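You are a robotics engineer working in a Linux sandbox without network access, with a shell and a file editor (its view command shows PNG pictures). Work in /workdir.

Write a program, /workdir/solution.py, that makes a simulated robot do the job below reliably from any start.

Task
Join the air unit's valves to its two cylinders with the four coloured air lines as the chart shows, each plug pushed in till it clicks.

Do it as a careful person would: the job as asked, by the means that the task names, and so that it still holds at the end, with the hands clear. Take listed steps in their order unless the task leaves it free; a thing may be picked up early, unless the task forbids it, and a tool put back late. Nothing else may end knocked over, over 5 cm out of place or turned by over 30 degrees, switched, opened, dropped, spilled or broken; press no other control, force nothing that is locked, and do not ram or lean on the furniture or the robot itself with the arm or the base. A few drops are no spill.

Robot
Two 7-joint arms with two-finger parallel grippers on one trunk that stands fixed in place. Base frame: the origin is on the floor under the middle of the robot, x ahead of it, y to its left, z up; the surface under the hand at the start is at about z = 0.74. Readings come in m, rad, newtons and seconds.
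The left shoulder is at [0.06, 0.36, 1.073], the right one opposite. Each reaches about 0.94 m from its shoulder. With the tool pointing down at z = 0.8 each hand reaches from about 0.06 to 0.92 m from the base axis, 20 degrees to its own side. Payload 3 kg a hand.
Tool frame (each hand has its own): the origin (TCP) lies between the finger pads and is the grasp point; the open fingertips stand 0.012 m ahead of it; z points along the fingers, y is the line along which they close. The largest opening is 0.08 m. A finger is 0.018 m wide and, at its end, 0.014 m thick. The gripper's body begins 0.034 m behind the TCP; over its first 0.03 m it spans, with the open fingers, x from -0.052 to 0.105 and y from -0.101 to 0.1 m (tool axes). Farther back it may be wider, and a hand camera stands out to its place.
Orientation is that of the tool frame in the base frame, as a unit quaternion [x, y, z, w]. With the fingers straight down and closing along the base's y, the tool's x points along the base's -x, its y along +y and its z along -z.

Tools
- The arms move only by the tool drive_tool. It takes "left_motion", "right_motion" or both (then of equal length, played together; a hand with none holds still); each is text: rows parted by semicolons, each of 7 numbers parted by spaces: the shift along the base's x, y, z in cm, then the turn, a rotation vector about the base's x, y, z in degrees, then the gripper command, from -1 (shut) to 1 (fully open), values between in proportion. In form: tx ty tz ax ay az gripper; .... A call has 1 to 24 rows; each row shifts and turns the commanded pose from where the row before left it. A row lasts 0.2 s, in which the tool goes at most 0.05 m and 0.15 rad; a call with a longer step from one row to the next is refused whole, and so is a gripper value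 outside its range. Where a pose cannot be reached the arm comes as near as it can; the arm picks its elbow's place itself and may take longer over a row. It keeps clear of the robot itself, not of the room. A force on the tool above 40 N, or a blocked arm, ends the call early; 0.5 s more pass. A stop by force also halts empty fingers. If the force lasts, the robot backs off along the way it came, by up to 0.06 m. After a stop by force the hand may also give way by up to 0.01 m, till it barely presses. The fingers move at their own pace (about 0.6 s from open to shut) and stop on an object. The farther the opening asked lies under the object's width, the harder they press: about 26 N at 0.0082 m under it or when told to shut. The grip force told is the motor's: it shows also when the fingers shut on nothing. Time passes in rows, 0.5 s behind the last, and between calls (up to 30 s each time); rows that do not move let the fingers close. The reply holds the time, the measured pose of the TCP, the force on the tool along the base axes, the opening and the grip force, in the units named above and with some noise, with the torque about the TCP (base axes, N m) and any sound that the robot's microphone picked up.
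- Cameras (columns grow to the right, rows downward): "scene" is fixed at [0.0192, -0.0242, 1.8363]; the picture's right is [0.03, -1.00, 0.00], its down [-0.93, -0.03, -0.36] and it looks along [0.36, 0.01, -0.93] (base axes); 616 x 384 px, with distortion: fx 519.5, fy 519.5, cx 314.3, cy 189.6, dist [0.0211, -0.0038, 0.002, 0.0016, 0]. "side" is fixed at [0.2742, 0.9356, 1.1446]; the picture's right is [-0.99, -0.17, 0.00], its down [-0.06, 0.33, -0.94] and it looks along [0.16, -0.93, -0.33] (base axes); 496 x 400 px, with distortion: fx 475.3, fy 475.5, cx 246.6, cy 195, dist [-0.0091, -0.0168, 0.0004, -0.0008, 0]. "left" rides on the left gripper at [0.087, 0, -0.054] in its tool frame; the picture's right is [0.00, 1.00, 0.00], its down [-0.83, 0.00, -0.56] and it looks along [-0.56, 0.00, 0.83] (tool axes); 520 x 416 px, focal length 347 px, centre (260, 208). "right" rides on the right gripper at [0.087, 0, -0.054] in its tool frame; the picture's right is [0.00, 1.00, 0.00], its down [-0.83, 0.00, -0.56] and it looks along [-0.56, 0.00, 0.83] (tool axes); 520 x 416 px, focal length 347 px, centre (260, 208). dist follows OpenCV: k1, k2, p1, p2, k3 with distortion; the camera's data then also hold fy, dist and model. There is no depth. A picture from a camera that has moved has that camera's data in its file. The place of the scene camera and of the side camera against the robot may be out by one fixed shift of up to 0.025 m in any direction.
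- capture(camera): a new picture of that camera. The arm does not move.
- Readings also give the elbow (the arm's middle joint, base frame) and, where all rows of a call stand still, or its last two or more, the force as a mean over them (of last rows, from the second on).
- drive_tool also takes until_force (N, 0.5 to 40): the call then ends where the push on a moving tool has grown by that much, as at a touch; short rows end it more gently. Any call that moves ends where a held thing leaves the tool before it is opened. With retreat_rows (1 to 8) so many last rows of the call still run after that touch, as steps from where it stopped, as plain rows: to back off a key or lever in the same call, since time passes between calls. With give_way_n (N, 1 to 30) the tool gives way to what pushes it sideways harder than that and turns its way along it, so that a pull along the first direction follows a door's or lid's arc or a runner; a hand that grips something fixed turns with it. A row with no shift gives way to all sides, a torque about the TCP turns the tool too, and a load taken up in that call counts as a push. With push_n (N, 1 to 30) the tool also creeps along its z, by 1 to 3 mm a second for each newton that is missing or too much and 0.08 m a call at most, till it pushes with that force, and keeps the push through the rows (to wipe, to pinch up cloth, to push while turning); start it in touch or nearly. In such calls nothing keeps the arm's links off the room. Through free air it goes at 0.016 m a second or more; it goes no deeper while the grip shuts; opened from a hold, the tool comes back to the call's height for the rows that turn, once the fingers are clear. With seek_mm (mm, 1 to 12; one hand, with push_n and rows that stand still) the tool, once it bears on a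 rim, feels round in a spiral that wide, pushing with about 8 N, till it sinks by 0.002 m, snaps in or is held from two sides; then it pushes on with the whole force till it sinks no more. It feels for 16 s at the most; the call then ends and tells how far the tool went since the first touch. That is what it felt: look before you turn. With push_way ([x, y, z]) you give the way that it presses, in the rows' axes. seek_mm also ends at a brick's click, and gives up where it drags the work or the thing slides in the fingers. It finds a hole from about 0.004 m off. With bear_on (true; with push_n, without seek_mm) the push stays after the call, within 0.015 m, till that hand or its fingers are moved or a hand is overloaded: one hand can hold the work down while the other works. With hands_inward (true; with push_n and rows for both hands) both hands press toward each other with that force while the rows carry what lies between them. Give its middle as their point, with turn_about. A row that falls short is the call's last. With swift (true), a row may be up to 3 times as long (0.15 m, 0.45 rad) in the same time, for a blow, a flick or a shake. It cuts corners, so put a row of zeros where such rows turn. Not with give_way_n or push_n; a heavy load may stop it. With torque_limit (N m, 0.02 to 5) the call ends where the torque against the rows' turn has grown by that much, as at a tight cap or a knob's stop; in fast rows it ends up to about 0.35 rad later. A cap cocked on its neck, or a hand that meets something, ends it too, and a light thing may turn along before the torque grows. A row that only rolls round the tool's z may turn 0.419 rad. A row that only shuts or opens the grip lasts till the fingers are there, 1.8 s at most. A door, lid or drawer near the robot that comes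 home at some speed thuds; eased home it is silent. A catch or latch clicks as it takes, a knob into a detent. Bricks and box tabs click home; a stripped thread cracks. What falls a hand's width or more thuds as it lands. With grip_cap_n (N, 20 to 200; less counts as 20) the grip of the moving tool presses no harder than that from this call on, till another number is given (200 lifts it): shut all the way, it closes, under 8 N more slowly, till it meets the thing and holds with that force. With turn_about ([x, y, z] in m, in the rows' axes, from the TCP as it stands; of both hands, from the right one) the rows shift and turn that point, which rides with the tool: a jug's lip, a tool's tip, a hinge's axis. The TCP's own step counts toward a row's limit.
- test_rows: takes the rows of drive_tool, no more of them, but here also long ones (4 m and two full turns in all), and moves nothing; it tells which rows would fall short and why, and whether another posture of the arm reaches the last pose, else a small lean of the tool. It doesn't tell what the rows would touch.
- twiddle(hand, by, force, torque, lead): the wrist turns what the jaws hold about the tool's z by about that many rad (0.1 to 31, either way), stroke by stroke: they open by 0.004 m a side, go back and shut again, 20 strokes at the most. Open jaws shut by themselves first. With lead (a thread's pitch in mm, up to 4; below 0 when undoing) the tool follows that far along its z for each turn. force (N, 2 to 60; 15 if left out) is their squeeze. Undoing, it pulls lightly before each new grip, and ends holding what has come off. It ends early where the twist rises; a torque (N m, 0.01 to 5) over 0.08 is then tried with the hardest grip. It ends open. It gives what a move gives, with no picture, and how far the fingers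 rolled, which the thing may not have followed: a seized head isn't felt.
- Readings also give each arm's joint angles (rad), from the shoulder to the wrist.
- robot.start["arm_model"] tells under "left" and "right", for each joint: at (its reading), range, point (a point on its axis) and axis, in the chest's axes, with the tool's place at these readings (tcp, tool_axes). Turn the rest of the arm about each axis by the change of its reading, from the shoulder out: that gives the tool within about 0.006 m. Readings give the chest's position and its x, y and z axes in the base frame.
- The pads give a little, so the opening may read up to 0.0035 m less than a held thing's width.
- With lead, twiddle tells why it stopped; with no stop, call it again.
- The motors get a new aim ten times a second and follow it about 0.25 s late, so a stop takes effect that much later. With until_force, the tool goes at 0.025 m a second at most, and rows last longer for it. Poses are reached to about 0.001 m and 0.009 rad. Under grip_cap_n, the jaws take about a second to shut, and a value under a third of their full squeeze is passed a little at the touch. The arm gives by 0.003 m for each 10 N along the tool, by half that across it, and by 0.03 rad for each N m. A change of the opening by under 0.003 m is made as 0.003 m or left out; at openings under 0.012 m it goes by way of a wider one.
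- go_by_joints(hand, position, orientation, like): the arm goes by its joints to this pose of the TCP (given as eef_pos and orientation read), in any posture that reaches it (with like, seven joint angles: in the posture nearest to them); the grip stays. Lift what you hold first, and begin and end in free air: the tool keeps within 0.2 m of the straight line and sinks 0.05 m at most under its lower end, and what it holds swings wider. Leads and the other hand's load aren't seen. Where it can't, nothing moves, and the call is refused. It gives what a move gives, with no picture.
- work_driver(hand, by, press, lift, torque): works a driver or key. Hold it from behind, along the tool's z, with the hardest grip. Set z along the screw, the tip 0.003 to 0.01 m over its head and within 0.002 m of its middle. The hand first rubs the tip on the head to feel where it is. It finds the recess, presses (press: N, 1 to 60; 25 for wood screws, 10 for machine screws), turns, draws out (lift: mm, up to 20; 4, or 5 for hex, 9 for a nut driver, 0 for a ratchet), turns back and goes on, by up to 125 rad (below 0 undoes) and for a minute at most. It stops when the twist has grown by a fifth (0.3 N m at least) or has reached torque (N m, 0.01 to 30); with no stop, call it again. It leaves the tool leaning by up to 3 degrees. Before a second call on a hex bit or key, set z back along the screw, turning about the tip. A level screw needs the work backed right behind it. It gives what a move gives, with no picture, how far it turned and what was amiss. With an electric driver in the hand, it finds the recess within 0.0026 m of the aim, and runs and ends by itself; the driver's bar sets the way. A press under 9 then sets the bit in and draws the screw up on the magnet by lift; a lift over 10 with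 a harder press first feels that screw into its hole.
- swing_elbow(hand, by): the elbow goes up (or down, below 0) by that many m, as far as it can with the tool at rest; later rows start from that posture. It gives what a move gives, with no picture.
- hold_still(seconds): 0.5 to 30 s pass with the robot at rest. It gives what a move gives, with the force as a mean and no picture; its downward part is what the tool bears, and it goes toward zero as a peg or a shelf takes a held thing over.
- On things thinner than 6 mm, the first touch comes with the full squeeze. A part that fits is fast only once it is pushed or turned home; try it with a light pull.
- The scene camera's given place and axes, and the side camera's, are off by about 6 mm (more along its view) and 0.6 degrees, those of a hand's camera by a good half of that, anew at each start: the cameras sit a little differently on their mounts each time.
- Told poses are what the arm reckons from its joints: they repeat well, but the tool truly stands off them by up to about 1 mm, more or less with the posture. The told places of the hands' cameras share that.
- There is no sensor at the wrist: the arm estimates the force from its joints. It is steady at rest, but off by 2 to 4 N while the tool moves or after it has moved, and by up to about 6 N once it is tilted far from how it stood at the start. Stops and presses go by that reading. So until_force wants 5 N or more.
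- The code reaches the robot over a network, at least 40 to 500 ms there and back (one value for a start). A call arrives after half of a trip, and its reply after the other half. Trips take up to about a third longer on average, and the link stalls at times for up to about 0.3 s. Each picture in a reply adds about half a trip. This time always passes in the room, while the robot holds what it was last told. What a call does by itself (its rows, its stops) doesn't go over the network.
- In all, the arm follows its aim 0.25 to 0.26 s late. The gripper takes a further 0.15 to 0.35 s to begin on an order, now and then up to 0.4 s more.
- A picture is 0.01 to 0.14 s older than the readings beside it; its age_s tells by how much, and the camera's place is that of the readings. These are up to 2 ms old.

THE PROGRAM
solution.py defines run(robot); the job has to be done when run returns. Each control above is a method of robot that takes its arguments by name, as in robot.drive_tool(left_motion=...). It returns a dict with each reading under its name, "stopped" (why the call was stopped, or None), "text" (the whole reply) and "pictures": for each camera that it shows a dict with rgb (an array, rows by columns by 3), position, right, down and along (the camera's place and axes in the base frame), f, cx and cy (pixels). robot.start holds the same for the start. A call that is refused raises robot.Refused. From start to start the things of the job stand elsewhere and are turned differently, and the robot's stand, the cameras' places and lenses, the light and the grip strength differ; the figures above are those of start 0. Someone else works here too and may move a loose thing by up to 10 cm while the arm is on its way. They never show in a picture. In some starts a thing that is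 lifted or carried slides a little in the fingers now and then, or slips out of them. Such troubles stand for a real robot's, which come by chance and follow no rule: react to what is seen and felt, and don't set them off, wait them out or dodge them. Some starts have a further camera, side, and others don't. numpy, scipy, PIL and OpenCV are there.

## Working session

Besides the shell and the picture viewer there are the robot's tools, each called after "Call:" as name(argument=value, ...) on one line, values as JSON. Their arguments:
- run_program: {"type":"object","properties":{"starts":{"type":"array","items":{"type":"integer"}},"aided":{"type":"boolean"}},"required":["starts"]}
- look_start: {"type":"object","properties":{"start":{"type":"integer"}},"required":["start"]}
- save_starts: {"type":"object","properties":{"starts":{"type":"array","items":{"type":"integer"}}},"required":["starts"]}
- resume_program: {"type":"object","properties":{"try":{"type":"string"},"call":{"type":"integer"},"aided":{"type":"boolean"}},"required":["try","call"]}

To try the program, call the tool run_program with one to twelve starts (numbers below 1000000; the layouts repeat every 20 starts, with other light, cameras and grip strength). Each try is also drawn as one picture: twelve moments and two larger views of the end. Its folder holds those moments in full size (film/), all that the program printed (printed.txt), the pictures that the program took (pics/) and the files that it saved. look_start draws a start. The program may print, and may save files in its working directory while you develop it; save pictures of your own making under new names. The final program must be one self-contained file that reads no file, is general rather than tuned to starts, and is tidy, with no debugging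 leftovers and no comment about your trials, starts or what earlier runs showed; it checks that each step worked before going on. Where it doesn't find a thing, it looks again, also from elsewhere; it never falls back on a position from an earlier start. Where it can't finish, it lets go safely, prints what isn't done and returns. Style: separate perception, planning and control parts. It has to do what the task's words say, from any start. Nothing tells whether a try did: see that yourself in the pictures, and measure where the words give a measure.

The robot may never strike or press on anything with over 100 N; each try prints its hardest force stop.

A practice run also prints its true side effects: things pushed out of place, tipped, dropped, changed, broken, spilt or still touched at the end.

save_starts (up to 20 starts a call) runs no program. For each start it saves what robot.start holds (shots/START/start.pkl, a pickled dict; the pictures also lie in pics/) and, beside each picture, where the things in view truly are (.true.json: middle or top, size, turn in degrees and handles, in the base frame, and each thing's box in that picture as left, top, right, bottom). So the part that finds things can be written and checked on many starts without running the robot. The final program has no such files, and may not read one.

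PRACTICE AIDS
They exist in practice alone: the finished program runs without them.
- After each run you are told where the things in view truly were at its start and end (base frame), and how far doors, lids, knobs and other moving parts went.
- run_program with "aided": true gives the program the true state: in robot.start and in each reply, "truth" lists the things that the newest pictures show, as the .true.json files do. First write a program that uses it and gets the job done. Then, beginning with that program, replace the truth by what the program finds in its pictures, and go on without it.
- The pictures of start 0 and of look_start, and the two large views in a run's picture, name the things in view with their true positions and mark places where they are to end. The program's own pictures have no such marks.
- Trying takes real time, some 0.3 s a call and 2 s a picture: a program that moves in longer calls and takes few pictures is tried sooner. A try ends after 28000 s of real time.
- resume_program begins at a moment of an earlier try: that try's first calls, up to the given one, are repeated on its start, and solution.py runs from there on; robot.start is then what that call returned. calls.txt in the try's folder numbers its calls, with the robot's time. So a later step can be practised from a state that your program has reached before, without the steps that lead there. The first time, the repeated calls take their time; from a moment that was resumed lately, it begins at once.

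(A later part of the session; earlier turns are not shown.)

```bash
cd /workdir && cat runs/051_start432/printed.txt | head -40; cat src/0_head.py src/2_plan.py
```

```text
All four lines are joined as the chart shows.
"""Joins the air unit's valves to its cylinders with the four coloured air lines, as the chart shows.

Perception finds the unit, the chart, the plugs and the tubes in the pictures of the hand cameras.
Planning picks the next plug, the hand, the grasp and the route. Control moves the arms and listens for clicks.
The job ties these together: it looks anew before each plug, and checks each grasp and each joint.

Lengths are in metres and angles in radians, in the base frame unless a name says otherwise.
"""
from collections import Counter
from dataclasses import dataclass, replace
from itertools import product

import cv2
import numpy as np
from scipy.ndimage import map_coordinates, maximum_filter
from scipy.optimize import least_squares, minimize
from scipy.spatial.transform import Rotation

HANDS = ("left", "right")
SIDES = {"left": 1, "right": -1}
UP = np.array([0.0, 0.0, 1.0])
NOMINAL_TABLE = 0.74
HUES = {"red": 2.0, "yellow": 46.0, "green": 138.0, "blue": 213.0}

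# The unit's ports from left to right, and their places along its front.
PORT_NAMES = ("CLAMP IN", "CLAMP OUT", "1A", "1B", "2A", "2B", "LIFT OUT", "LIFT IN")
PORT_OFFSETS = np.array([0.196, 0.128, 0.057, 0.019, -0.019, -0.057, -0.128, -0.196])
PORT_HEIGHT = 0.042
VALVE_PORTS = (2, 3, 4, 5)
TABLE_DEPTH = 0.235             # from the ports to the table's front edge

# The chart draws the same row of ports as coloured dots. Its sheet leans back; the outline is
# given from the point on the table under the middle of that row.
CHART_DOTS = 0.87 * PORT_OFFSETS
CHART_DOT_HEIGHT = 0.166
CHART_SHEET = np.array([[-0.09, -0.212, 0.0], [-0.09, 0.212, 0.0], [0.064, 0.212, 0.27], [0.064, -0.212, 0.27]])

# A plug's parts as (place along its axis, radius), counted from the middle of its coloured body.
PLUG_RADIUS, PLUG_TAIL, PLUG_SHOULDER = 0.007, -0.017, 0.017
PLUG_SLEEVE = ((PLUG_TAIL, 0.0025), (-0.011, 0.0033))
PLUG_BODY = ((-0.011, 0.006), (-0.009, PLUG_RADIUS), (0.011, PLUG_RADIUS))
PLUG_NUT = ((0.011, 0.0073), (PLUG_SHOULDER, 0.0073))
PLUG_AS_BALLS = ((-0.007, 0.007), (0.0, 0.007), (0.007, 0.007), (0.013, 0.0075), (0.022, 0.003), (0.028, 0.003))
TUBE_RADIUS = 0.002
TUBE_LENGTH = 0.29
TRACE_STEP = 0.007


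def direction(heading, pitch=0.0):
    return np.array([np.cos(heading) * np.cos(pitch), np.sin(heading) * np.cos(pitch), np.sin(pitch)])


def wrapped(angle):
    return (angle + np.pi) % (2 * np.pi) - np.pi


def grid(*axes):
    return np.stack(np.meshgrid(*axes, indexing="ij"), axis=-1).reshape(-1, len(axes))


@dataclass(frozen=True)
class Pose:
    """A frame: its origin, and its axes as the columns of a matrix."""
    position: np.ndarray
    axes: np.ndarray

    def to_base(self, points):
        return self.position + np.asarray(points) @ self.axes.T

    def to_local(self, points):
        return (np.asarray(points) - self.position) @ self.axes

    def shifted(self, shift):
        return Pose(self.position + shift, self.axes)

    @property
    def heading(self):
        """The way the frame faces, taken from its y axis, which points to its left."""
        return np.arctan2(-self.axes[0, 1], self.axes[1, 1])

    @property
    def lean(self):
        """Of a tool: how far its fingers are tipped forward."""
        return np.arcsin(self.axes[:, 2] @ direction(self.heading))


def upright_pose(position, heading):
    return Pose(np.asarray(position, float), Rotation.from_euler("z", heading).as_matrix())


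def tool_pose(position, heading, lean=0.0):
    """Fingers down with the camera behind them; lean tips the fingers forward."""
    turn = Rotation.from_euler("ZY", [heading, -lean]).as_matrix()
    return Pose(np.asarray(position, float), turn @ np.diag([-1.0, 1.0, -1.0]))


@dataclass(frozen=True)
class Unit:
    """The air unit. Its frame lies on the table under the middle of the port faces, x into the ports."""
    frame: Pose

    @property
    def table(self):
        return self.frame.position[2]

    @property
    def heading(self):
        return self.frame.heading

    def port(self, index):
        return self.frame.to_base([0.0, PORT_OFFSETS[index], PORT_HEIGHT])


@dataclass(frozen=True)
class Chart:
    """Where the chart stands, and for each colour the (valve port, cylinder port) that it asks for."""
    frame: Pose
    lines: dict


@dataclass(frozen=True)
class Plug:
    """A plug: the middle of its coloured body, and the way its stem points."""
    colour: str
    centre: np.ndarray
    heading: float
    pitch: float = 0.0

    @property
    def axis(self):
        return direction(self.heading, self.pitch)


@dataclass(frozen=True)
class LooseEnd:
    """A plug on the table, the view that shows it, and the tube as far as it could be followed.

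    curl tells to which side of the plug the line bends, from 1 (left) to -1 (right).
    cover is the share of the space over the plug that other lines cross.
    """
    plug: Plug
    view: "View"
    tube: np.ndarray
    curl: float
    cover: float


@dataclass(frozen=True)
class TubeSpot:
    """A place on a tube. The tube runs on at that heading, for the length rest, to a loose plug."""
    colour: str
    point: np.ndarray
    heading: float
    rest: float
    view: "View"



# ======================================================================================
# Planning
# ======================================================================================

SHOULDER = np.array([0.06, 0.36, 1.073])
WRIST = np.array([0.0, 0.0, -0.207])    # in tool axes
WRIST_OFFSET = 0.088                    # from there toward the shoulder, to where the forearm ends

LEAN = np.radians(6)                    # lifts the gripper's front over the valves' buttons
STEEP_LEAN = np.radians(17)             # for a plug that lies close under the ports
BACK_LEAN = np.radians(-16)             # for a plug that lies close to the shoulder
HOVER = 0.09
NUDGE = 0.06                            # how far a plug is shifted to make room for the fingers
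HANG_HEIGHT = 0.37                      # a line held at this height hangs free of the table
LIFT_OFF = (0.295, 0.345)               # between these heights its other plug leaves the table
ROD = np.array([0.032, 0.225])          # in the unit's frame: the middle of the left cylinder's piston rod

# The unit's left half as blocks on the table: (x from, x to, y from, y to, top).
UNIT_BLOCKS = ((-0.022, 0.088, 0.0, 0.25, 0.004), (0.009, 0.057, 0.115, 0.21, 0.055), (0.022, 0.042, 0.21, 0.24, 0.04),
               (0.009, 0.085, 0.0, 0.078, 0.056), (0.022, 0.05, 0.0, 0.076, 0.087))
CHART_BLOCKS = ((-0.11, 0.16, -0.22, 0.22, 0.07), (-0.06, 0.16, -0.22, 0.22, 0.14),
                (-0.02, 0.16, -0.22, 0.22, 0.21), (0.02, 0.16, -0.22, 0.22, 0.28))


# ---- Room to move ---------------------------------------------------------------------

def wrist_heading(hand, pose):
    """The tool's heading, counted the way round that the wrist can turn, and what is left of its range."""
    x, y, _ = pose.position - SHOULDER * [1, SIDES[hand], 1]
    middle = np.arctan2(y, x) - SIDES[hand] * np.radians(45)
    turn = wrapped(pose.heading - middle)
    return middle + turn, np.radians(155) - abs(turn)


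def strain(hand, *poses):
    """How badly these poses suit the arm: more as it is stretched, folded or twisted, infinite out of reach."""
    x, y, z = (np.array([pose.to_base(WRIST) for pose in poses]) - SHOULDER * [1, SIDES[hand], 1]).T
    outward = np.hypot(x, y) - WRIST_OFFSET
    longest, shortest = np.hypot(outward, z).max(), np.hypot(outward, np.maximum(z, 0)).min()
    turn_left = min(wrist_heading(hand, pose)[1] for pose in poses)
    if longest > 0.705 or shortest < 0.185 or turn_left < 0:
        return np.inf
    return 2 * longest + 50 * max(0.0, 0.215 - shortest) + 6 * max(0.0, 0.3 - turn_left)


def poses_between(hand, start, end, spacing):
    """Evenly spaced poses from start to end."""
    swing = (wrist_heading(hand, end)[0] - wrist_heading(hand, start)[0]) * UP
    tilt = (Rotation.from_rotvec(-swing) * Rotation.from_matrix(end.axes @ start.axes.T)).as_rotvec()
    shift = end.position - start.position
    count = int(np.ceil(max(np.linalg.norm(shift) / spacing, np.linalg.norm(swing + tilt) / 0.125, 1)))
    return [Pose(start.position + share * shift,
                 (Rotation.from_rotvec(share * swing) * Rotation.from_rotvec(share * tilt)).as_matrix() @ start.axes)
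            for share in np.linspace(0, 1, count + 1)]


def order_of_travel(starts, targets):
    """The groups of hands that move at a time. Where their ways come close, the one that draws back goes first."""
    outward = {hand: SIDES[hand] * np.array([starts[hand].position[1], targets[hand].position[1]]) for hand in targets}
    if sum(way.min() for way in outward.values()) > 0.27:
        return [list(targets)]
    return [[hand] for hand in sorted(targets, key=lambda hand: outward[hand][0] - outward[hand][1])]


def hand_underside(opening):
    """Points on the fingers, the gripper's body, its camera and the wrist, in tool axes."""
    def sheet(x_from, x_to, half_width, z):
        return grid(np.linspace(x_from, x_to, int((x_to - x_from) / 0.008) + 2),
                    np.linspace(-half_width, half_width, int(half_width / 0.004) + 2), [z])

    finger = np.vstack([grid([-0.009, 0, 0.009], [0, 0.007, 0.014], [0.012]), grid([-0.011, 0.011], [0.018], [-0.005]),
                        grid([-0.012, 0.012], [0.025], [-0.02])]) + [0, opening / 2, 0]
    wrist = [[0.09 * np.cos(a), 0.09 * np.sin(a), z] for a in np.arange(0, 6.2, 0.3) for z in (-0.1, -0.2)]
    return np.vstack([finger, finger * [1, -1, 1], sheet(-0.032, 0.032, 0.102, -0.034),
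                      sheet(-0.052, -0.036, 0.04, -0.04), sheet(0.065, 0.105, 0.025, -0.036), wrist])


class Room:
    """What the hands must keep off: the unit, the plugs in its ports and the chart."""

    def __init__(self, unit, chart, filled_ports):
        self.unit, self.chart, self.filled_ports = unit, chart, filled_ports
        blocks = [*UNIT_BLOCKS, *[(x0, x1, -y1, -y0, top) for x0, x1, y0, y1, top in UNIT_BLOCKS]]
        blocks += [(0.0, 0.009, y - 0.009, y + 0.009, 0.051) for y in PORT_OFFSETS]
        blocks += [(-0.036, 0.0, y - 0.0075, y + 0.0075, 0.0495) for y in PORT_OFFSETS[sorted(filled_ports)]]
        self.solids = [(unit.frame, np.array(blocks))] + ([(chart.frame, np.array(CHART_BLOCKS))] if chart else [])

    def distance(self, points):
        """From the nearest of these points to the nearest block; below 0 inside one."""
        nearest = np.inf
        for frame, blocks in self.solids:
            x, y, z = frame.to_local(points).T[..., None]
            gaps = np.stack([np.maximum(blocks[:, 0] - x, x - blocks[:, 1]),
                             np.maximum(blocks[:, 2] - y, y - blocks[:, 3]), z - blocks[:, 4]])
            nearest = min(nearest, (np.linalg.norm(np.maximum(gaps, 0), axis=0) + np.minimum(gaps.max(0), 0)).min())
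        return nearest

    def clearance(self, pose, opening):
        return self.distance(pose.to_base(hand_underside(opening)))

    def spot(self, x, y, z, heading=0.0, lean=LEAN):
        """A pose of the tool, given in the unit's frame."""
        return tool_pose(self.unit.frame.to_base([x, y, z]), self.unit.heading + heading, lean)

    def parking(self, hand, work=None):
        """Where a hand waits: farther out if the other one reaches over to work at that pose."""
        reach = SIDES[hand] * self.unit.frame.to_local(work.position)[1] if work else 0.0
        return self.spot(-0.12, max(0.52, reach + 0.31) * SIDES[hand], HANG_HEIGHT, lean=0.0)

    def raised(self, pose, height):
        return pose.shifted(max(0.0, self.unit.table + height - pose.position[2]) * UP)

    def route(self, hand, start, end):
        """Up, across and down, no higher than it has to be."""
        for height in (0.075, 0.12, 0.2, HANG_HEIGHT):
            across = [self.raised(start, height), self.raised(end, height)]
            if all(self.clearance(pose, 0.04) > 0.012 for pose in poses_between(hand, *across, 0.02)):
                break
        return [*across, end]

    def seated_port(self, colour):
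        """The port that holds one plug of that line, or None."""
        return next((port for port in self.chart.lines[colour] if port in self.filled_ports), None)


# ---- Grasps ---------------------------------------------------------------------------

@dataclass(frozen=True)
class Grasp:
    """A pose of the tool at a lying plug. lean and grip, the TCP, are given against that plug."""
    pose: Pose
    lean: float
    grip: np.ndarray
    opening: float
    cost: float


def swept_by_fingers(pose, opening):
    """Points of the table that the fingers come down on and sweep as they shut."""
    points = grid(np.linspace(-0.01, 0.01, 9), np.linspace(0.006, opening / 2 + 0.015, 10), [0.012])
    return pose.to_base(np.vstack([points, points * [1, -1, 1]]))


def finger_room(pose, opening, neighbours):
    """How far the fingers keep from these plugs as they come down to that pose and shut."""
    tips = upright_pose(pose.to_base([0.0, 0.0, 0.006]), pose.heading)
    along, radii = np.transpose(PLUG_AS_BALLS)
    balls = np.reshape([plug.centre + np.outer(along, plug.axis) for plug in neighbours], (-1, len(along), 3))
    beyond = np.abs(tips.to_local(balls)[..., :2]) - [0.009, opening / 2 + 0.016]
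    return (np.linalg.norm(np.maximum(beyond, 0), axis=2) - radii).min(initial=np.inf)


def neighbours_of(plug, ends):
    """The other loose plugs. ends holds each colour's loose ends."""
    return [end.plug for own in ends.values() for end in own if np.linalg.norm(end.plug.centre - plug.centre) > 0.008]


def plan_grasp(hand, plug, view, room, neighbours, backward=False):
    """The best way to take a lying plug, or None.

    The fingers may come down askew, as the plug turns into line when they shut.
    """
    grasps = []
    for skew, lean in grid(np.radians([0, -12, 12, -24, 24, -36, 36]), [LEAN, STEEP_LEAN, BACK_LEAN]):
        fingertips = 0.012 * np.cos(lean) + 0.009 * abs(np.sin(lean))
        grip = np.array([0.012 * skew ** 2 - 0.002, 0.0, fingertips + 0.0022 - PLUG_RADIUS])
        turn = skew + backward * np.pi
        pose = tool_pose(plug_frame(plug).to_base(grip), plug.heading + turn, lean + plug.pitch * np.cos(turn))
        if strain(hand, pose) == np.inf:
            continue
        for play in (0.012, 0.007):
            opening = play + 2 * (PLUG_RADIUS / np.cos(skew) + 0.009 * abs(np.tan(skew)))
            clearance = min(room.clearance(pose, opening), finger_room(pose, opening, neighbours))
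            if clearance > 0.001:
                cost = (abs(skew) + 4 * abs(lean - LEAN) + 5 * (lean < 0) + 30 * (0.012 - play)
                        + 200 * max(0.0, 0.007 - clearance) + 30 * litter(view, swept_by_fingers(pose, opening), plug))
                grasps.append(Grasp(pose, lean, grip, opening, cost))
    return min(grasps, key=lambda grasp: grasp.cost, default=None)


def held_plug(tool, grasp, colour):
    """Where the plug is if the tool still holds it as it was grasped."""
    return Plug(colour, upright_pose(tool.position, tool.heading).to_base(-grasp.grip), tool.heading)


def seating_pose(room, port, tool, grasp, plug):
    """The tool's pose with the held plug home in that port; None if the plug has slid or tipped too far."""
    grip = plug_frame(plug).to_local(tool.position)
    pose = tool_pose(plug_frame(plug_in_port(room.unit, port, plug.colour)).to_base(grip), room.unit.heading,
                     grasp.lean - np.clip(plug.pitch, -np.radians(12), grasp.lean - np.radians(3)))
    firm = np.linalg.norm(grip - grasp.grip) < 0.0052 and -np.radians(14) < plug.pitch < np.radians(7)
    return pose if firm and room.clearance(pose, 2 * PLUG_RADIUS) > 0.001 else None


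# ---- Carrying a line ------------------------------------------------------------------

def rod_side(room, ends):
    """The side of the unit, 1 or -1, where this line runs under a piston rod or out of sight beside one; else 0."""
    for end, side in product(ends, (1, -1)):
        distances = np.linalg.norm(room.unit.frame.to_local(end.tube)[:, :2] - ROD * [1, side], axis=1)
        if distances.min() < 0.02 or distances[-1] < 0.06:
            return side
    return 0


def lifting_route(room, grasp, under_rod):
    """Lifts a line where it lies, clear of the unit, till it hangs, and takes it to the front of the unit.

    From under a rod it is first drawn out sideways, low over the table.
    """
    x, y, _ = room.unit.frame.to_local(grasp.position)
    low = [grasp.shifted(0.05 * UP)]
    if under_rod:
        x, y = np.clip(x, -0.07, 0.06), 0.47 * under_rod
        low.append(room.spot(x, y, 0.06))
    elif x > -0.07 and abs(y) > 0.25:
        x, y = min(x, 0.06), np.sign(y) * max(abs(y), 0.31)
    else:
        x = np.clip(x, -0.1, -0.07)
    return [*low, *(room.spot(x, y, height) for height in (*LIFT_OFF, HANG_HEIGHT)),
            room.spot(min(x, -0.07), y, HANG_HEIGHT)]


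def landing_route(room, first, second, beyond):
    """Lowers a hanging line to its first port from that far beyond the second, where its other plug comes to lie.

    The hand moves on as it sinks, so the tube stays taut while that plug tips over.
    """
    y, span = PORT_OFFSETS[first], PORT_OFFSETS[second] - PORT_OFFSETS[first]
    slope = ((-0.075, 0.0, HANG_HEIGHT), (-0.075, 0.0, LIFT_OFF[1]), (-0.08, 0.04, 0.32), (-0.1, 0.11, 0.275),
             (-0.13, 0.15, 0.19), (-0.14, np.inf, 0.095))
    return [room.spot(x, y + np.sign(span) * max(abs(span) + beyond - gone, 0.0), z, lean=LEAN if z > 0.25 else -LEAN)
            for x, gone, z in slope]


def landing_zone(room, first, second):
    """Points of the table that the line will cover as it comes down."""
    near, far = PORT_OFFSETS[first], PORT_OFFSETS[second]
    far += np.sign(far - near) * 0.07
    return room.unit.frame.to_base(grid(np.linspace(-0.18, -0.08, 6), np.linspace(near, far, 12), [0.0]))


def dragging_route(room, hand, start, end):
    """A low arc to just over the end; a long way from behind the ports goes out and round the unit."""
    x, y, _ = room.unit.frame.to_local(start.position)
    if x > 0 and np.linalg.norm(end.position - start.position) > 1.5 * NUDGE:
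        y, heading = np.sign(y) * max(abs(y), 0.35), start.heading - room.unit.heading
        beside, before = (room.spot(along, y, 0.05, heading, 0.0) for along in (min(x, 0.15), -0.06))
        way = [*room.route(hand, start, beside)[:-1], before]
    else:
        between = poses_between(hand, start, end, 0.02)
        way = [between[len(between) // 2].shifted(0.04 * UP)]
    return [*way, end.shifted(0.03 * UP), end.shifted(0.006 * UP)]


def shedding_routes(room, hand, pose):
    """Ways to shed a tube that clings to a finger: to where it is slack, a turn there, and out and up again."""
    y = np.clip(room.unit.frame.to_local(pose.position)[1], -0.1, 0.1)
    routes = [[room.spot(x, y, z, turn, 0.0) for x, z in ((-0.06, 0.11), (-0.1, 0.14), (-0.1, HANG_HEIGHT))]
              for turn in SIDES[hand] * np.radians([-90, 65, -135, 40, -180, 0])]
    return [route for route in routes if strain(hand, *route) < np.inf]


def free_spot(room, hand, views, colour, point, heading=0.0):
    """A bare place of the table before the unit and near that point, where a plug of that line can be laid."""
    y, port = np.clip(room.unit.frame.to_local(point)[1], -0.2, 0.2), room.seated_port(colour)
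    if port is not None:
        y = np.clip(y, PORT_OFFSETS[port] - 0.13, PORT_OFFSETS[port] + 0.13)
    patch = grid(np.linspace(-0.04, 0.04, 21), np.linspace(-0.04, 0.04, 21), [0.0])
    others = [other for other in HUES if other != colour]

    def cost(spot):
        pose = room.spot(*spot, heading)
        return (40 * max(litter(view, pose.position + patch, colours=others) for view in views)
                + 6 * abs(spot[1] - y) + 10 * abs(spot[0] + 0.13) + min(strain(hand, pose), 10))

    return min(grid([-0.1, -0.13, -0.16], y + np.arange(-0.09, 0.091, 0.03), [0.0]), key=cost)


# ---- What to do next ------------------------------------------------------------------

@dataclass(frozen=True)
class Carry:
    """Take this end with this hand to this port, or with no port to a free spot.

    A line whose other end is loose too is lifted till it hangs, and is then lowered along the landing.
    """
    end: LooseEnd
    hand: str
    backward: bool
    grasp: Grasp
    port: object
    cost: float
    under_rod: int = 0
    landing: list = None

    @property
    def key(self):
        return self.end.plug.colour, self.hand, self.backward, self.port


@dataclass(frozen=True)
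class Drag:
    """Pinch a tube at the first pose and draw it to the second, which brings its plug to where it can be taken."""
    OPENING = 0.02
    spot: TubeSpot
    hand: str
    start: Pose
    end: Pose
    cost: float

    @property
    def key(self):
        return self.spot.colour, self.hand, round(self.spot.rest / 0.03)


def plan_carries(colour, ends, room):
    """All ways to take a plug of that line."""
    others = [end for other in ends if other != colour for end in ends[other]]
    buried = any(lies_under(own.view, colour, own.tube, other.plug.colour, other.tube)
                 for own in ends[colour] for other in others)
    ports, under_rod, carries = room.chart.lines[colour], rod_side(room, ends[colour]), []
    for end, hand, backward in product(ends[colour], HANDS, (False, True)):
        grasp = plan_grasp(hand, end.plug, end.view, room, neighbours_of(end.plug, ends), backward)
        if grasp is None:
            continue
        cost = grasp.cost + 2.5 * buried + 2 * abs(under_rod) + 70 * end.cover
        carries.append(Carry(end, hand, backward, grasp, None, cost + 9 + strain(hand, grasp.pose)))
        for port, other_port in (ports, ports[::-1]):
            if backward or grasp.lean < 0 or port in room.filled_ports:
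                continue
            poses = [grasp.pose, *(room.spot(x, PORT_OFFSETS[port], PORT_HEIGHT) for x in (-0.055, -0.02))]
            if other_port in room.filled_ports:
                carries.append(Carry(end, hand, backward, grasp, port, cost + strain(hand, *poses), under_rod))
                continue
            poses += lifting_route(room, grasp.pose, under_rod)
            first_cost = cost + 4 + landing_cost(end, others, room, port, other_port)
            for beyond in (0.055, 0.03, 0.0):
                landing = landing_route(room, port, other_port, beyond)
                carries.append(Carry(end, hand, backward, grasp, port,
                                     first_cost - 18 * beyond + strain(hand, *poses, *landing), under_rod, landing))
    return [carry for carry in carries if carry.cost < np.inf]


def landing_cost(end, others, room, first, second):
    """Counts against a line curling the wrong way, other lines in the way, and a long line laid before a short one.

    A line that itself lies before the unit is better taken early.
    """
    wrong_curl = (1 - end.curl * np.sign(PORT_OFFSETS[second] - PORT_OFFSETS[first])) / 2
    zone = landing_zone(room, first, second)[:, None, :2]
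    in_the_way = any(np.linalg.norm(zone - other.tube[:, :2], axis=2).min() < 0.025 for other in others)
    covers = any(port not in room.filled_ports for port in range(min(first, second) + 1, max(first, second)))
    x, y, _ = room.unit.frame.to_local(end.plug.centre)
    before_unit = x < 0 and abs(y) < 0.24
    return 4 * wrong_curl + 3 * in_the_way + 2.5 * covers + 0.6 * (first not in VALVE_PORTS) - 1.2 * before_unit


def pinch_pose(room, spot, heading):
    return tool_pose([*spot.point[:2], max(room.unit.table + 0.013, spot.point[2] + 0.004)], heading)


def plan_pinches(spot, hand, goal, turn, cost, room, views, plugs):
    """All ways for that hand to pinch the tube at that spot, draw it to the goal and turn it by that much."""
    drags, cost = [], cost + 15 * spot.rest + 40 * cover(views, spot.point, spot.colour)
    for skew, half_turn in grid(np.radians([0, -30, 30]), [0, np.pi]):
        start = pinch_pose(room, spot, spot.heading + skew + half_turn)
        end = tool_pose([*goal[:2], room.unit.table + 0.016], start.heading + turn)
        clearance = min(room.clearance(start, Drag.OPENING), room.clearance(end.shifted(0.006 * UP), Drag.OPENING),
                        finger_room(start, Drag.OPENING, plugs))
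        if clearance > 0.002 and abs(wrist_heading(hand, end)[0] - wrist_heading(hand, start)[0] - turn) < 1:
            clutter = litter(spot.view, swept_by_fingers(start, Drag.OPENING))
            drags.append(Drag(spot, hand, start, end, cost + abs(skew) + 60 * clutter + strain(hand, start, end)))
    return [drag for drag in drags if drag.cost < np.inf]


def plan_drags(spots, ends, room, views):
    """All ways to draw a line by one of these spots of its tube, till its loose plug lies in the open."""
    drags, unit, plugs = [], room.unit, [end.plug for own in ends.values() for end in own]
    for spot, hand in product(spots, HANDS):
        seated = room.seated_port(spot.colour)
        if seated is None:
            side, toward = np.sign(unit.frame.to_local(spot.point)[1]), spot.point
        else:
            side = np.sign(PORT_OFFSETS[list(room.chart.lines[spot.colour])].mean() - PORT_OFFSETS[seated])
            toward = unit.port(seated) + side * TUBE_LENGTH * unit.frame.axes[:, 1]
        heading = unit.heading + side * np.interp(spot.rest, [0.05, 0.13], np.radians([50, 90]))
        goal = (unit.frame.to_base(free_spot(room, hand, views, spot.colour, toward))
                - min(spot.rest, 0.09) * direction(heading))
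        turn = wrapped(heading - spot.heading)
        if (np.linalg.norm(goal - spot.point) > 0.03 or abs(turn) > 0.5) and within_tube_reach(room, spot, goal):
            drags += plan_pinches(spot, hand, goal, turn, 9 * (seated is None), room, views, plugs)
    return drags


def plan_nudges(end, ends, room, views):
    """All ways to shift a plug aside or back by its tube, to where the fingers have room for it."""
    plug, neighbours, drags = end.plug, neighbours_of(end.plug, ends), []
    spots = [spot for spot in spots_along(views, end.view, plug.colour, end.tube, room.unit, True) if spot.rest < 0.085]
    for angle in np.radians([90, -90, 135, -135, 180]):
        shift = NUDGE * direction(plug.heading + angle)
        shifted = replace(plug, centre=plug.centre + shift)
        in_the_way = any(np.linalg.norm(plug.centre + shift / 2 - other.centre) < NUDGE / 2 for other in neighbours)
        grasps = [grasp for hand in HANDS if (grasp := plan_grasp(hand, shifted, end.view, room, neighbours))]
        if grasps and not in_the_way and room.unit.frame.to_local(shifted.centre)[0] > 0.035 - TABLE_DEPTH:
            cost = (1 + 6 * (room.seated_port(plug.colour) is None) + min(grasp.cost for grasp in grasps)
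                    + 70 * cover(views, shifted.centre, plug.colour))
            drags += [drag for spot, hand in product(spots, HANDS) if within_tube_reach(room, spot, spot.point + shift)
                      for drag in plan_pinches(spot, hand, spot.point + shift, 0.0, cost, room, views, neighbours)]
    return drags


def within_tube_reach(room, spot, goal):
    """Whether that spot of a tube can go to the goal without pulling on the line's seated plug."""
    seated = room.seated_port(spot.colour)
    if seated is None:
        return True
    tail = plug_frame(plug_in_port(room.unit, seated, spot.colour)).to_base([PLUG_TAIL, 0, 0])
    return np.linalg.norm(goal - tail) < TUBE_LENGTH - spot.rest
```

```bash
cd /workdir && cat src/3_act.py src/4_job.py
```

```text
# ======================================================================================
# Control
# ======================================================================================

class Setback(Exception):
    """A step did not work; the message says what was seen or felt."""


class Entangled(Exception):
    """A hand can't be moved away without pulling on a tube."""


def steps_along(hand, poses, spacing):
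    """The (shift, turn) of each row that takes the hand through these poses."""
    path = poses[:1]
    for pose in poses[1:]:
        repeated = np.allclose(pose.position, path[-1].position) and np.allclose(pose.axes, path[-1].axes)
        if pose is poses[-1] or not repeated:
            path += poses_between(hand, path[-1], pose, spacing)[1:]
    return [np.r_[end.position - start.position, Rotation.from_matrix(end.axes @ start.axes.T).as_rotvec()]
            for start, end in zip(path, path[1:])]


class Arms:
    """Both arms with their grippers, cameras and the microphone."""
    ROW_SECONDS = 0.2
    ROWS_PER_CALL = 24
    ROWS_PER_SWING = 6
    FULL_OPENING = 0.08
    GIVE_PER_NEWTON = 0.00036

    def __init__(self, robot):
        self.robot = robot
        self.reading = robot.start
        self.asked_opening = {hand: self.FULL_OPENING for hand in HANDS}
        self.mount_error = {hand: np.zeros(4) for hand in HANDS}
        self.aim_ahead = {}
        self.clicks = self.pops = 0

    def pose(self, hand):
        return Pose(np.array(self.reading[f"{hand}_eef_pos"]),
                    Rotation.from_quat(self.reading[f"{hand}_orientation"]).as_matrix())

    def opening(self, hand):
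        return self.reading[f"{hand}_opening"]

    def load(self, hand):
        """The force that pulls the tool down."""
        return -self.reading[f"{hand}_contact_force"][2]

    def snapshot(self, hand):
        """A new picture with the readings that belong to it."""
        return self.robot.capture(camera=hand)["pictures"][hand], self.pose(hand), self.opening(hand)

    def look(self, hand):
        return View(*self.snapshot(hand), self.mount_error[hand])

    def command(self, control, **arguments):
        """Calls one of the robot's controls, and keeps its readings and what was heard."""
        try:
            self.reading = control(**arguments)
        except self.robot.Refused as refusal:
            raise Setback(f"a move was refused: {refusal}") from refusal
        heard = " ".join(line for line in self.reading["text"].splitlines() if line.startswith("heard"))
        self.clicks += "snap" in heard or "click" in heard
        self.pops += "pop" in heard

    def drive(self, steps, **options):
        """Plays each hand's steps, all hands together. Returns why that ended early, or None."""
        count = max(map(len, steps.values()))
        for first in range(0, count, self.ROWS_PER_CALL):
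            motions = {}
            for hand, own in steps.items():
                rows = (own + [np.zeros(6)] * count)[first:min(first + self.ROWS_PER_CALL, count)]
                grip = 2 * self.asked_opening[hand] / self.FULL_OPENING - 1
                motions[f"{hand}_motion"] = "; ".join(
                    " ".join(f"{value:.4f}" for value in (*row[:3] * 100, *np.degrees(row[3:]), grip)) for row in rows)
            self.command(self.robot.drive_tool, **motions, **options)
            if self.reading["stopped"]:
                return self.reading["stopped"]
        return None

    def follow(self, routes, speed=0.22, settle=0, steady=False, **options):
        """Takes each hand through its poses. Returns why that ended early, or None.

        With steady, each change of speed is spread over one swing of a hanging line, which keeps it calm.
        """
        steps = {}
        for hand, route in routes.items():
            own = steps_along(hand, [self.pose(hand), *route], speed * self.ROW_SECONDS)
            if steady:
                spread = np.ones(self.ROWS_PER_SWING) / self.ROWS_PER_SWING
                own = list(np.apply_along_axis(np.convolve, 0, np.array(own), spread))
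            own[0] = own[0] - self.aim_ahead.pop(hand, 0.0)
            steps[hand] = own + [np.zeros(6)] * settle
        return self.drive(steps, **options)

    def go(self, routes, **options):
        """Like follow, for hands that have to arrive."""
        stopped = self.follow(routes, **options)
        for hand, route in routes.items():
            miss = np.linalg.norm(self.pose(hand).position - route[-1].position)
            if stopped or miss > 0.008:
                raise Setback(f"the {hand} hand ended {miss:.3f} m short ({stopped or 'no stop was told'})")

    def set_opening(self, hand, opening):
        self.asked_opening[hand] = opening
        self.drive({hand: [np.zeros(6)] * 3})

    def push(self, hand, way, force, seek=False):
        """Presses straight that way; with seek, it first feels round for a hole.

        A plain push leaves the arm's aim ahead of the tool by as much as the arm gave. The next move takes that back.
        """
        options = {"seek_mm": 5} if seek else {}
        stopped = self.drive({hand: [np.zeros(6)] * 8}, push_n=force, push_way=way.tolist(), **options)
        self.aim_ahead[hand] = 0.0 if seek or stopped else np.r_[self.GIVE_PER_NEWTON * force * way, 0, 0, 0]

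    def raise_elbow(self, hand):
        """Brings back an elbow that has swung aside, where it would come to meet the trunk."""
        if abs(self.reading[f"{hand}_joint angles"][4]) > 0.4:
            self.command(self.robot.swing_elbow, hand=hand, by=0.2)

    def unwind(self, hand, pose):
        """Goes to that pose by the joints, in the posture nearest to the one at the start."""
        self.command(self.robot.go_by_joints, hand=hand, position=pose.position.tolist(),
                     orientation=Rotation.from_matrix(pose.axes).as_quat().tolist(),
                     like=list(self.robot.start[f"{hand}_joint angles"]))


# ======================================================================================
# The job
# ======================================================================================

class Job:
    MOST_ROUNDS = 40
    # Where the left hand looks from, the right one opposite: (x, y, height over the table, lean in degrees).
    # The unit is sought from places in the base frame; the others are given in the unit's frame.
    UNIT_LOOKOUTS = ((0.33, 0.30, 0.36, 0), (0.40, 0.18, 0.36, 0), (0.28, 0.18, 0.40, -5), (0.48, 0.25, 0.38, 0))
    LINE_LOOKOUTS = ((-0.14, 0.28, 0.39, -4), (-0.14, 0.46, 0.36, -14), (-0.08, 0.17, 0.33, -16),
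                     (0.02, 0.42, 0.36, -6))
    CHART_LOOKOUTS = ((-0.05, 0.0, 0.41, 22), (0.0, 0.06, 0.40, 16), (-0.1, -0.06, 0.38, 26), (-0.1, 0.05, 0.43, 20))
    PORT_LOOKOUT = (-0.01, 0.15, 0.19, 0)

    def __init__(self, robot):
        self.arms = Arms(robot)
        self.unit = self.chart = None
        self.views = []
        self.held = {}
        self.filled_ports, self.ajar_ports = set(), set()
        self.tries = Counter()

    @property
    def room(self):
        return Room(self.unit, self.chart, self.filled_ports)

    def open_lines(self):
        return {colour: ports for colour, ports in self.chart.lines.items() if not self.filled_ports >= set(ports)}

    def colour_at(self, port):
        return next(colour for colour, ports in self.chart.lines.items() if port in ports)

    def do(self):
        self.find_unit()
        self.measure_unit()
        self.read_chart()
        for _ in range(self.MOST_ROUNDS):
            try:
                if not self.take_a_step():
                    break
            except Setback as setback:
                print(f"Setback: {setback}")
                self.recover()
        self.park()

    def take_a_step(self):
        """Does the next thing. Tells whether there may be more to do."""
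        pressable = [port for port in sorted(self.ajar_ports) if self.tries["press", port] < 2]
        if pressable:
            self.press_again(pressable[0])
        elif self.open_lines():
            move = self.choose_move()
            if move is None:
                self.tries["search"] += 1
                return self.tries["search"] < 2
            self.tries.update([move.key, move.key[:2]])
            (self.carry if isinstance(move, Carry) else self.drag)(move)
        else:
            self.inspect(self.look_with_both(*self.PORT_LOOKOUT))
            return bool(self.open_lines()) or any(self.tries["press", port] < 2 for port in self.ajar_ports)
        return True

    def choose_move(self):
        """The best move, or None. Tubes are dragged where plugs can't be taken."""
        ends, room, moves = self.find_lines(), self.room, []
        for colour in ends:
            carries = plan_carries(colour, ends, room)
            moves += carries
            failures = sum(self.tries[key] for key in {carry.key for carry in carries})
            if failures >= 2 or all(carry.end.cover > 0.04 for carry in carries):
                spots = find_tube_spots(self.views, colour, self.unit, self.chart, self.filled_ports, ends[colour])
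                drags = plan_drags(spots, ends, room, self.views)
                drags += [drag for end in ends[colour] for drag in plan_nudges(end, ends, room, self.views)]
                moves += [replace(drag, cost=drag.cost + 0.8 * self.tries[colour, "drag"]) for drag in drags]
        log('moves', [(*m.key, round(float(m.cost), 1)) for m in sorted(moves, key=self.cost_now)[:4]])
        return min(moves, key=self.cost_now, default=None)

    def cost_now(self, move):
        """Each try makes that move dearer, and also the other moves of that hand with that line."""
        return move.cost + 0.6 * self.tries[move.key] ** 2 + 0.4 * self.tries[move.key[:2]]

    def unfinished(self):
        """What is not done, in words."""
        if self.chart is None:
            return ["no line is joined"]
        return [f"the {self.colour_at(port)} plug is not {'fully ' * (port in self.ajar_ports)}in {name}"
                for port, name in enumerate(PORT_NAMES) if port not in self.filled_ports or port in self.ajar_ports]

    # ---- Getting about ----------------------------------------------------------------

    def travel(self, targets, **options):
        """Takes each hand to its target: together, or one after the other where their ways come close."""
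        starts = {hand: self.arms.pose(hand) for hand in targets}
        for hands in order_of_travel(starts, targets):
            self.arms.go({hand: self.room.route(hand, starts[hand], targets[hand]) for hand in hands}, **options)

    def travel_alone(self, hand, target):
        """Takes this hand there while the other one goes out of its way."""
        other = HANDS[hand == "left"]
        self.travel({hand: target, other: self.room.parking(other, target)}, settle=1)

    def look_with_both(self, x, y, height, lean):
        lookouts = {hand: self.room.spot(x, y * SIDES[hand], height, lean=np.radians(lean)) for hand in HANDS}
        self.travel(lookouts, settle=1)
        return [self.arms.look(hand) for hand in HANDS]

    def park(self):
        """Takes both hands clear of the work; an arm that can't get there along a line goes by its joints."""
        for hand in sorted(HANDS, key=lambda hand: -SIDES[hand] * self.arms.pose(hand).position[1]):
            try:
                self.travel({hand: self.room.parking(hand)})
            except Setback:
                self.arms.follow({hand: [self.room.raised(self.arms.pose(hand), HANG_HEIGHT)]})
                self.arms.unwind(hand, self.room.parking(hand))

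    def recover(self):
        """Frees the hands and looks at what is in the ports."""
        try:
            self.let_go()
            self.park()
            self.inspect(self.look_with_both(*self.PORT_LOOKOUT))
        except Setback as setback:
            print(f"Setback: {setback}")

    # ---- Looking ----------------------------------------------------------------------

    def find_unit(self):
        arms = self.arms
        snapshots = {hand: [arms.snapshot(hand)] for hand in HANDS}
        for x, y, height, lean in self.UNIT_LOOKOUTS:
            arms.go({hand: [tool_pose([x, y * SIDES[hand], NOMINAL_TABLE + height], 0.0, np.radians(lean))]
                     for hand in HANDS}, settle=1)
            errors = {}
            for hand in HANDS:
                snapshots[hand].append(arms.snapshot(hand))
                errors[hand] = find_mount_error([View(*snapshot, np.zeros(4)) for snapshot in snapshots[hand]])
            arms.mount_error.update({hand: error for hand, error in errors.items() if error is not None})
            self.unit = find_unit([View(*snapshots[hand][-1], arms.mount_error[hand]) for hand in HANDS]) or self.unit
            if self.unit and all(error is not None for error in errors.values()):
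                return
        if self.unit is None:
            raise Setback("the air unit was not found")

    def measure_unit(self):
        for x, y, height in ((-0.05, 0.15, 0.15), (-0.03, 0.17, 0.12), (-0.07, 0.16, 0.18)):
            views = self.look_with_both(x, y, height, 0)
            unit, ports = refine_unit(self.unit, views, 0.012)
            unit, ports = refine_unit(unit, views, 0.004)
            log('unit', self.unit.frame.position.round(4), '->', unit.frame.position.round(4), round(np.degrees(unit.heading), 2), ports)
            if len(ports) >= 4:
                self.unit = steadied_depth(unit, views)
                return
        raise Setback("the unit's ports were not seen clearly")

    def read_chart(self):
        for hand, (x, y, height, lean) in product(HANDS, self.CHART_LOOKOUTS):
            self.travel_alone(hand, self.room.spot(x, y * SIDES[hand], height, lean=np.radians(lean)))
            self.chart = read_chart(self.arms.look(hand), self.unit.table)
            if self.chart:
                log('chart', self.unit.frame.to_local(self.chart.frame.position).round(3), round(np.degrees(self.chart.frame.heading)), self.chart.lines)
                return
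        raise Setback("the chart could not be read")

    def loose_ends(self, views):
        return {colour: find_loose_ends(views, colour, self.unit, self.chart, self.filled_ports)
                for colour in self.open_lines()}

    def find_lines(self):
        """The loose ends of each unfinished line, from as many lookouts as it takes to see them all."""
        self.views = []
        for lookout in self.LINE_LOOKOUTS:
            self.views += self.look_with_both(*lookout)
            if lookout is self.LINE_LOOKOUTS[0]:
                for hand in HANDS:
                    self.arms.raise_elbow(hand)
            ends = self.loose_ends(self.views)
            log('ends', {c: [(*self.unit.frame.to_local(e.plug.centre)[:2].round(3).tolist(), round(np.degrees(e.plug.heading))) for e in E] for c, E in ends.items()})
            if all(len(ends[colour]) >= len(set(self.chart.lines[colour]) - self.filled_ports) for colour in ends):
                break
        return ends

    def inspect(self, views):
        """Notes the ports whose plugs these views show to be out again, or not quite home."""
        for port in sorted(self.filled_ports):
            gaps = [find_port_gap(view, self.unit, port, self.colour_at(port)) for view in views]
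            gaps = [gap for gap in gaps if gap is not None]
            log('gap', port, np.round(np.array(gaps) * 1000, 1)) if any(v.shows([self.unit.port(port)])[0] for v in views) else 0
            if gaps and min(gaps) > (0.0025 if self.arms.pops else 0.004):
                self.ajar_ports.add(port)
            elif gaps:
                self.ajar_ports.discard(port)
            elif any(find_port_hole(view, self.unit, port, 0.002) is not None for view in views):
                print(f"The plug has come out of {PORT_NAMES[port]}")
                self.filled_ports.remove(port)
                self.ajar_ports.discard(port)

    # ---- Handling one line ------------------------------------------------------------

    def carry(self, move):
        arms, hand, colour = self.arms, move.hand, move.end.plug.colour
        grasp = self.pick_up(move)
        if move.port is None or grasp.lean < 0:
            self.lay_down(hand, colour)
            return
        # The tube may catch on a rod, or a line that crosses over the plug may have got between the fingers.
        guard = {"until_force": 10} if move.under_rod or move.end.cover > 0.02 else {}
        if move.landing:
            *rising, hanging, high, in_front = lifting_route(self.room, grasp.pose, move.under_rod)
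            arms.go({hand: rising}, speed=0.15, steady=True, **guard)
            # A plug that leaves the table slowly does not swing, and one that is caught is felt in time.
            for pose, speed in ((hanging, 0.012), (high, 0.025)):
                arms.go({hand: [pose]}, speed=speed, until_force=8)
                if arms.load(hand) > 7:
                    raise Setback(f"something holds the {colour} line down")
            arms.go({hand: [in_front, move.landing[0]]}, speed=0.18, steady=True)
            arms.go({hand: move.landing[1:]}, speed=0.12, steady=True)
        self.plug_in(hand, grasp, move.port, **guard)

    def pick_up(self, move):
        """Finds the plug again from close above it and takes it. Returns the grasp."""
        arms, hand, plug = self.arms, move.hand, move.end.plug
        arms.asked_opening[hand] = 0.04
        above = move.grasp.pose.shifted(HOVER * UP)
        self.travel_alone(hand, tool_pose(above.position, above.heading, min(move.grasp.lean, LEAN)))
        view = arms.look(hand)
        ends = self.loose_ends([view])
        near = [end.plug for end in ends[plug.colour] if np.linalg.norm(end.plug.centre - plug.centre) < 0.015
                and abs(wrapped(end.plug.heading - plug.heading)) < 0.5]
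        seen = min(near, key=lambda other: np.linalg.norm(other.centre - plug.centre), default=None)
        seen = seen and refine_pitch(view, seen)
        grasp = seen and plan_grasp(hand, seen, view, self.room, neighbours_of(seen, ends), move.backward)
        if grasp is None:
            log('not taken', len(near), {c: len(e) for c, e in ends.items()})
            raise Setback(f"from close by, the {plug.colour} plug is not where it can be taken")
        log('grasp', plug.colour, 'moved', (1000 * (seen.centre - plug.centre)[:2]).round(1), 'pitch', round(np.degrees(seen.pitch)), 'skew', round(np.degrees(wrapped(grasp.pose.heading - seen.heading))), 'lean', round(np.degrees(grasp.lean)), 'open', round(grasp.opening, 3), 'cost', round(grasp.cost, 2), 'clear', round(self.room.clearance(grasp.pose, grasp.opening), 4), 'room', round(finger_room(grasp.pose, grasp.opening, neighbours_of(seen, ends)), 4), 'cover', round(move.end.cover, 3))
        self.take(hand, grasp.pose, grasp.opening, plug.colour)
        self.check_grip(hand)
        return grasp

    def take(self, hand, pose, opening, colour, leeway=0.003):
        """Comes down to that pose, slowly at the end, and shuts the fingers."""
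        arms = self.arms
        arms.asked_opening[hand] = opening
        arms.go({hand: [pose.shifted(0.025 * UP)]}, speed=0.12, settle=2)
        if not arms.follow({hand: [pose.shifted(0.004 * UP)]}, speed=0.025, until_force=8):
            arms.follow({hand: [pose]}, speed=0.007, until_force=6)
        log('down', bool(arms.reading['stopped']), (1000 * (arms.pose(hand).position - pose.position)).round(1))
        if arms.pose(hand).position[2] > pose.position[2] + leeway:
            raise Setback(f"the hand met something on its way down to the {colour} line")
        self.held[hand] = colour
        arms.set_opening(hand, 0.0)

    def check_grip(self, hand):
        if not 0.01 < self.arms.opening(hand) < 0.015:
            raise Setback(f"the fingers are {self.arms.opening(hand):.4f} m apart, which is not a plug's width")

    def plug_in(self, hand, grasp, port, **guard):
        """Looks how the plug sits between the fingers, lines it up with the port and pushes it home."""
        arms, forward, colour = self.arms, direction(self.unit.heading), self.colour_at(port)
        before_port = self.room.spot(-0.055, PORT_OFFSETS[port], 0.075, lean=grasp.lean)
        for _ in range(2):
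            self.travel({hand: before_port}, speed=0.12, settle=1, **guard)
            self.check_grip(hand)
            plug = find_held_plug(arms.look(hand), held_plug(arms.pose(hand), grasp, colour))
            log('held', plug and ((1000 * (plug_frame(plug).to_local(arms.pose(hand).position) - grasp.grip)).round(1), round(float(np.degrees(plug.pitch)), 1)))
            seat = plug and seating_pose(self.room, port, arms.pose(hand), grasp, plug)
            if seat is None:
                raise Setback(f"the {colour} plug has slid between the fingers")
            arms.go({hand: [seat.shifted(-0.032 * forward), seat.shifted(-0.025 * forward)]}, speed=0.06, settle=2)
            if self.press(hand, seat):
                self.leave_in_port(hand, port)
                return
            arms.go({hand: [arms.pose(hand).shifted(-0.025 * forward)]}, speed=0.03)
        raise Setback(f"the {colour} plug did not click into {PORT_NAMES[port]}")

    def press(self, hand, seat):
        """Brings the held plug to a touch and pushes it on; on the rim it feels for the hole. Tells if it clicked."""
        arms, forward, clicks = self.arms, direction(self.unit.heading), self.arms.clicks
        arms.follow({hand: [seat]}, speed=0.012, until_force=7)
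        log('touch', (1000 * (arms.pose(hand).position - seat.position)).round(1), arms.clicks - clicks, bool(arms.reading['stopped']))
        for force, rim in ((22, 0.0125), (30, 0.009)):
            if arms.clicks == clicks:
                self.check_grip(hand)
                arms.push(hand, forward, force, seek=(seat.position - arms.pose(hand).position) @ forward > rim)
                log('pushed', force, (1000 * (arms.pose(hand).position - seat.position)).round(1), arms.clicks - clicks)
        return arms.clicks > clicks

    def leave_in_port(self, hand, port):
        self.filled_ports.add(port)
        self.tries = Counter({key: count for key, count in self.tries.items() if key[0] != self.colour_at(port)})
        self.release(hand)
        self.travel({hand: self.room.spot(-0.01, PORT_OFFSETS[port], 0.15, lean=0.0)}, settle=2)
        self.inspect([self.arms.look(hand)])

    def press_again(self, port):
        """Takes hold of a plug that stands out of its port and pushes it home."""
        self.tries["press", port] += 1
        seat = self.room.spot(-PLUG_SHOULDER - 0.006, PORT_OFFSETS[port], PORT_HEIGHT + 0.005)
        hand = min(HANDS, key=lambda hand: strain(hand, seat))
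        self.arms.asked_opening[hand] = 0.024
        self.travel_alone(hand, seat.shifted(0.05 * UP))
        self.take(hand, seat, 0.024, self.colour_at(port))
        self.check_grip(hand)
        self.arms.push(hand, direction(self.unit.heading), 30)
        self.leave_in_port(hand, port)

    def drag(self, move):
        arms, hand = self.arms, move.hand
        self.tries[move.spot.colour, "drag"] += 1
        arms.asked_opening[hand] = move.OPENING
        start = self.confirm_pinch(move)
        self.travel({hand: start.shifted(0.06 * UP)})
        self.take(hand, start, move.OPENING, move.spot.colour, leeway=0.006)
        log('pinch', move.spot.colour, self.unit.frame.to_local(start.position).round(3), round(np.degrees(start.heading)), self.unit.frame.to_local(move.end.position).round(3), round(np.degrees(move.end.heading)), 'rest', round(move.spot.rest, 3), 'opening', arms.opening(hand))
        if not 0.0005 < arms.opening(hand) < 0.005:
            raise Setback(f"the fingers are {arms.opening(hand):.4f} m apart, which is not a tube's width")
        arms.follow({hand: dragging_route(self.room, hand, start, move.end)}, speed=0.025, until_force=7)
        self.release(hand)

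    def confirm_pinch(self, move):
        """Finds the tube again in two looks from close above it. Returns the pose at which to pinch it."""
        hand, room, views = move.hand, self.room, []
        above = move.start.shifted(HOVER * UP)
        beside = max((above.shifted(shift * above.axes[:, 1]) for shift in (-0.06, 0.06)),
                     key=lambda pose: min(room.clearance(pose, move.OPENING), 0.03) - strain(hand, pose) / 10)
        for lookout in (beside, above):
            self.travel_alone(hand, lookout)
            views.append(self.arms.look(hand))
        spot = refine_tube_spot(move.spot, views)
        log('spot', move.spot.colour, self.unit.frame.to_local(move.spot.point).round(3), spot and self.unit.frame.to_local(spot.point).round(3))
        start = spot and pinch_pose(room, spot, move.start.heading)
        if start is None or room.clearance(start, move.OPENING) < 0.001:
            raise Setback(f"from close by, the {move.spot.colour} tube is not where it can be pinched")
        return start

    def lay_down(self, hand, colour):
        arms, room = self.arms, self.room
        heading = arms.pose(hand).heading - self.unit.heading
        x, y, _ = free_spot(room, hand, self.views, colour, arms.pose(hand).position, heading)
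        spot = room.spot(x, y, PLUG_RADIUS + 0.011, heading, np.clip(arms.pose(hand).lean, BACK_LEAN, LEAN))
        self.travel({hand: spot.shifted(0.02 * UP)}, speed=0.025, until_force=10)
        arms.follow({hand: [spot]}, speed=0.02, until_force=6)
        self.release(hand)

    def release(self, hand):
        """Opens the fingers and lifts them clear, feeling for a tube that clings to one."""
        arms = self.arms
        self.held.pop(hand, None)
        arms.set_opening(hand, 0.024)
        arms.follow({hand: [self.room.raised(arms.pose(hand), 0.09)]}, until_force=8, speed=0.025)
        arms.set_opening(hand, arms.FULL_OPENING)
        if arms.follow({hand: [self.room.raised(arms.pose(hand), HANG_HEIGHT)]}, until_force=8, speed=0.025):
            self.shed(hand)

    def shed(self, hand):
        arms = self.arms
        for slack, *away in shedding_routes(self.room, hand, arms.pose(hand)):
            log('clinging', np.round(arms.reading[f'{hand}_contact_force'], 1), self.unit.frame.to_local(arms.pose(hand).position).round(3), round(np.degrees(arms.pose(hand).heading)))
            arms.follow({hand: [Pose(slack.position, arms.pose(hand).axes)]}, until_force=12, speed=0.025)
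            arms.follow({hand: [slack]}, until_force=12, speed=0.025)
            log('turned', np.round(arms.reading[f'{hand}_contact_force'], 1), self.unit.frame.to_local(arms.pose(hand).position).round(3), round(np.degrees(arms.pose(hand).heading)), bool(arms.reading['stopped']))
            if not arms.follow({hand: away}, until_force=8, speed=0.025):
                return
        raise Entangled(f"a tube still clings to the {hand} hand")

    def let_go(self):
        """Frees the hands: a plug that is off the table is laid down, unless it has clicked into a port."""
        arms = self.arms
        for hand, colour in list(self.held.items()):
            x, y, z = self.unit.frame.to_local(arms.pose(hand).position)
            port = int(np.argmin(np.abs(PORT_OFFSETS - y)))
            at_port = -0.04 < x < 0 and z < 0.06 and abs(PORT_OFFSETS[port] - y) < 0.01
            if arms.opening(hand) < 0.009 or z < 0.025 or (at_port and port in self.filled_ports):
                self.release(hand)
                continue
            if at_port:
                arms.follow({hand: [arms.pose(hand).shifted(-0.025 * direction(self.unit.heading))]}, speed=0.03)
            try:
                self.lay_down(hand, colour)
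            except Setback:
                height = arms.pose(hand).position[2] - self.unit.table
                arms.follow({hand: [arms.pose(hand).shifted((0.02 - height) * UP)]}, speed=0.02, until_force=6)
                self.release(hand)


def run(robot):
    job = Job(robot)
    try:
        job.do()
    except (Setback, Entangled) as trouble:
        print(f"Stopped: {trouble}")
    unfinished = job.unfinished()
    print("Not done: " + "; ".join(unfinished) if unfinished else "All four lines are joined as the chart shows.")
```

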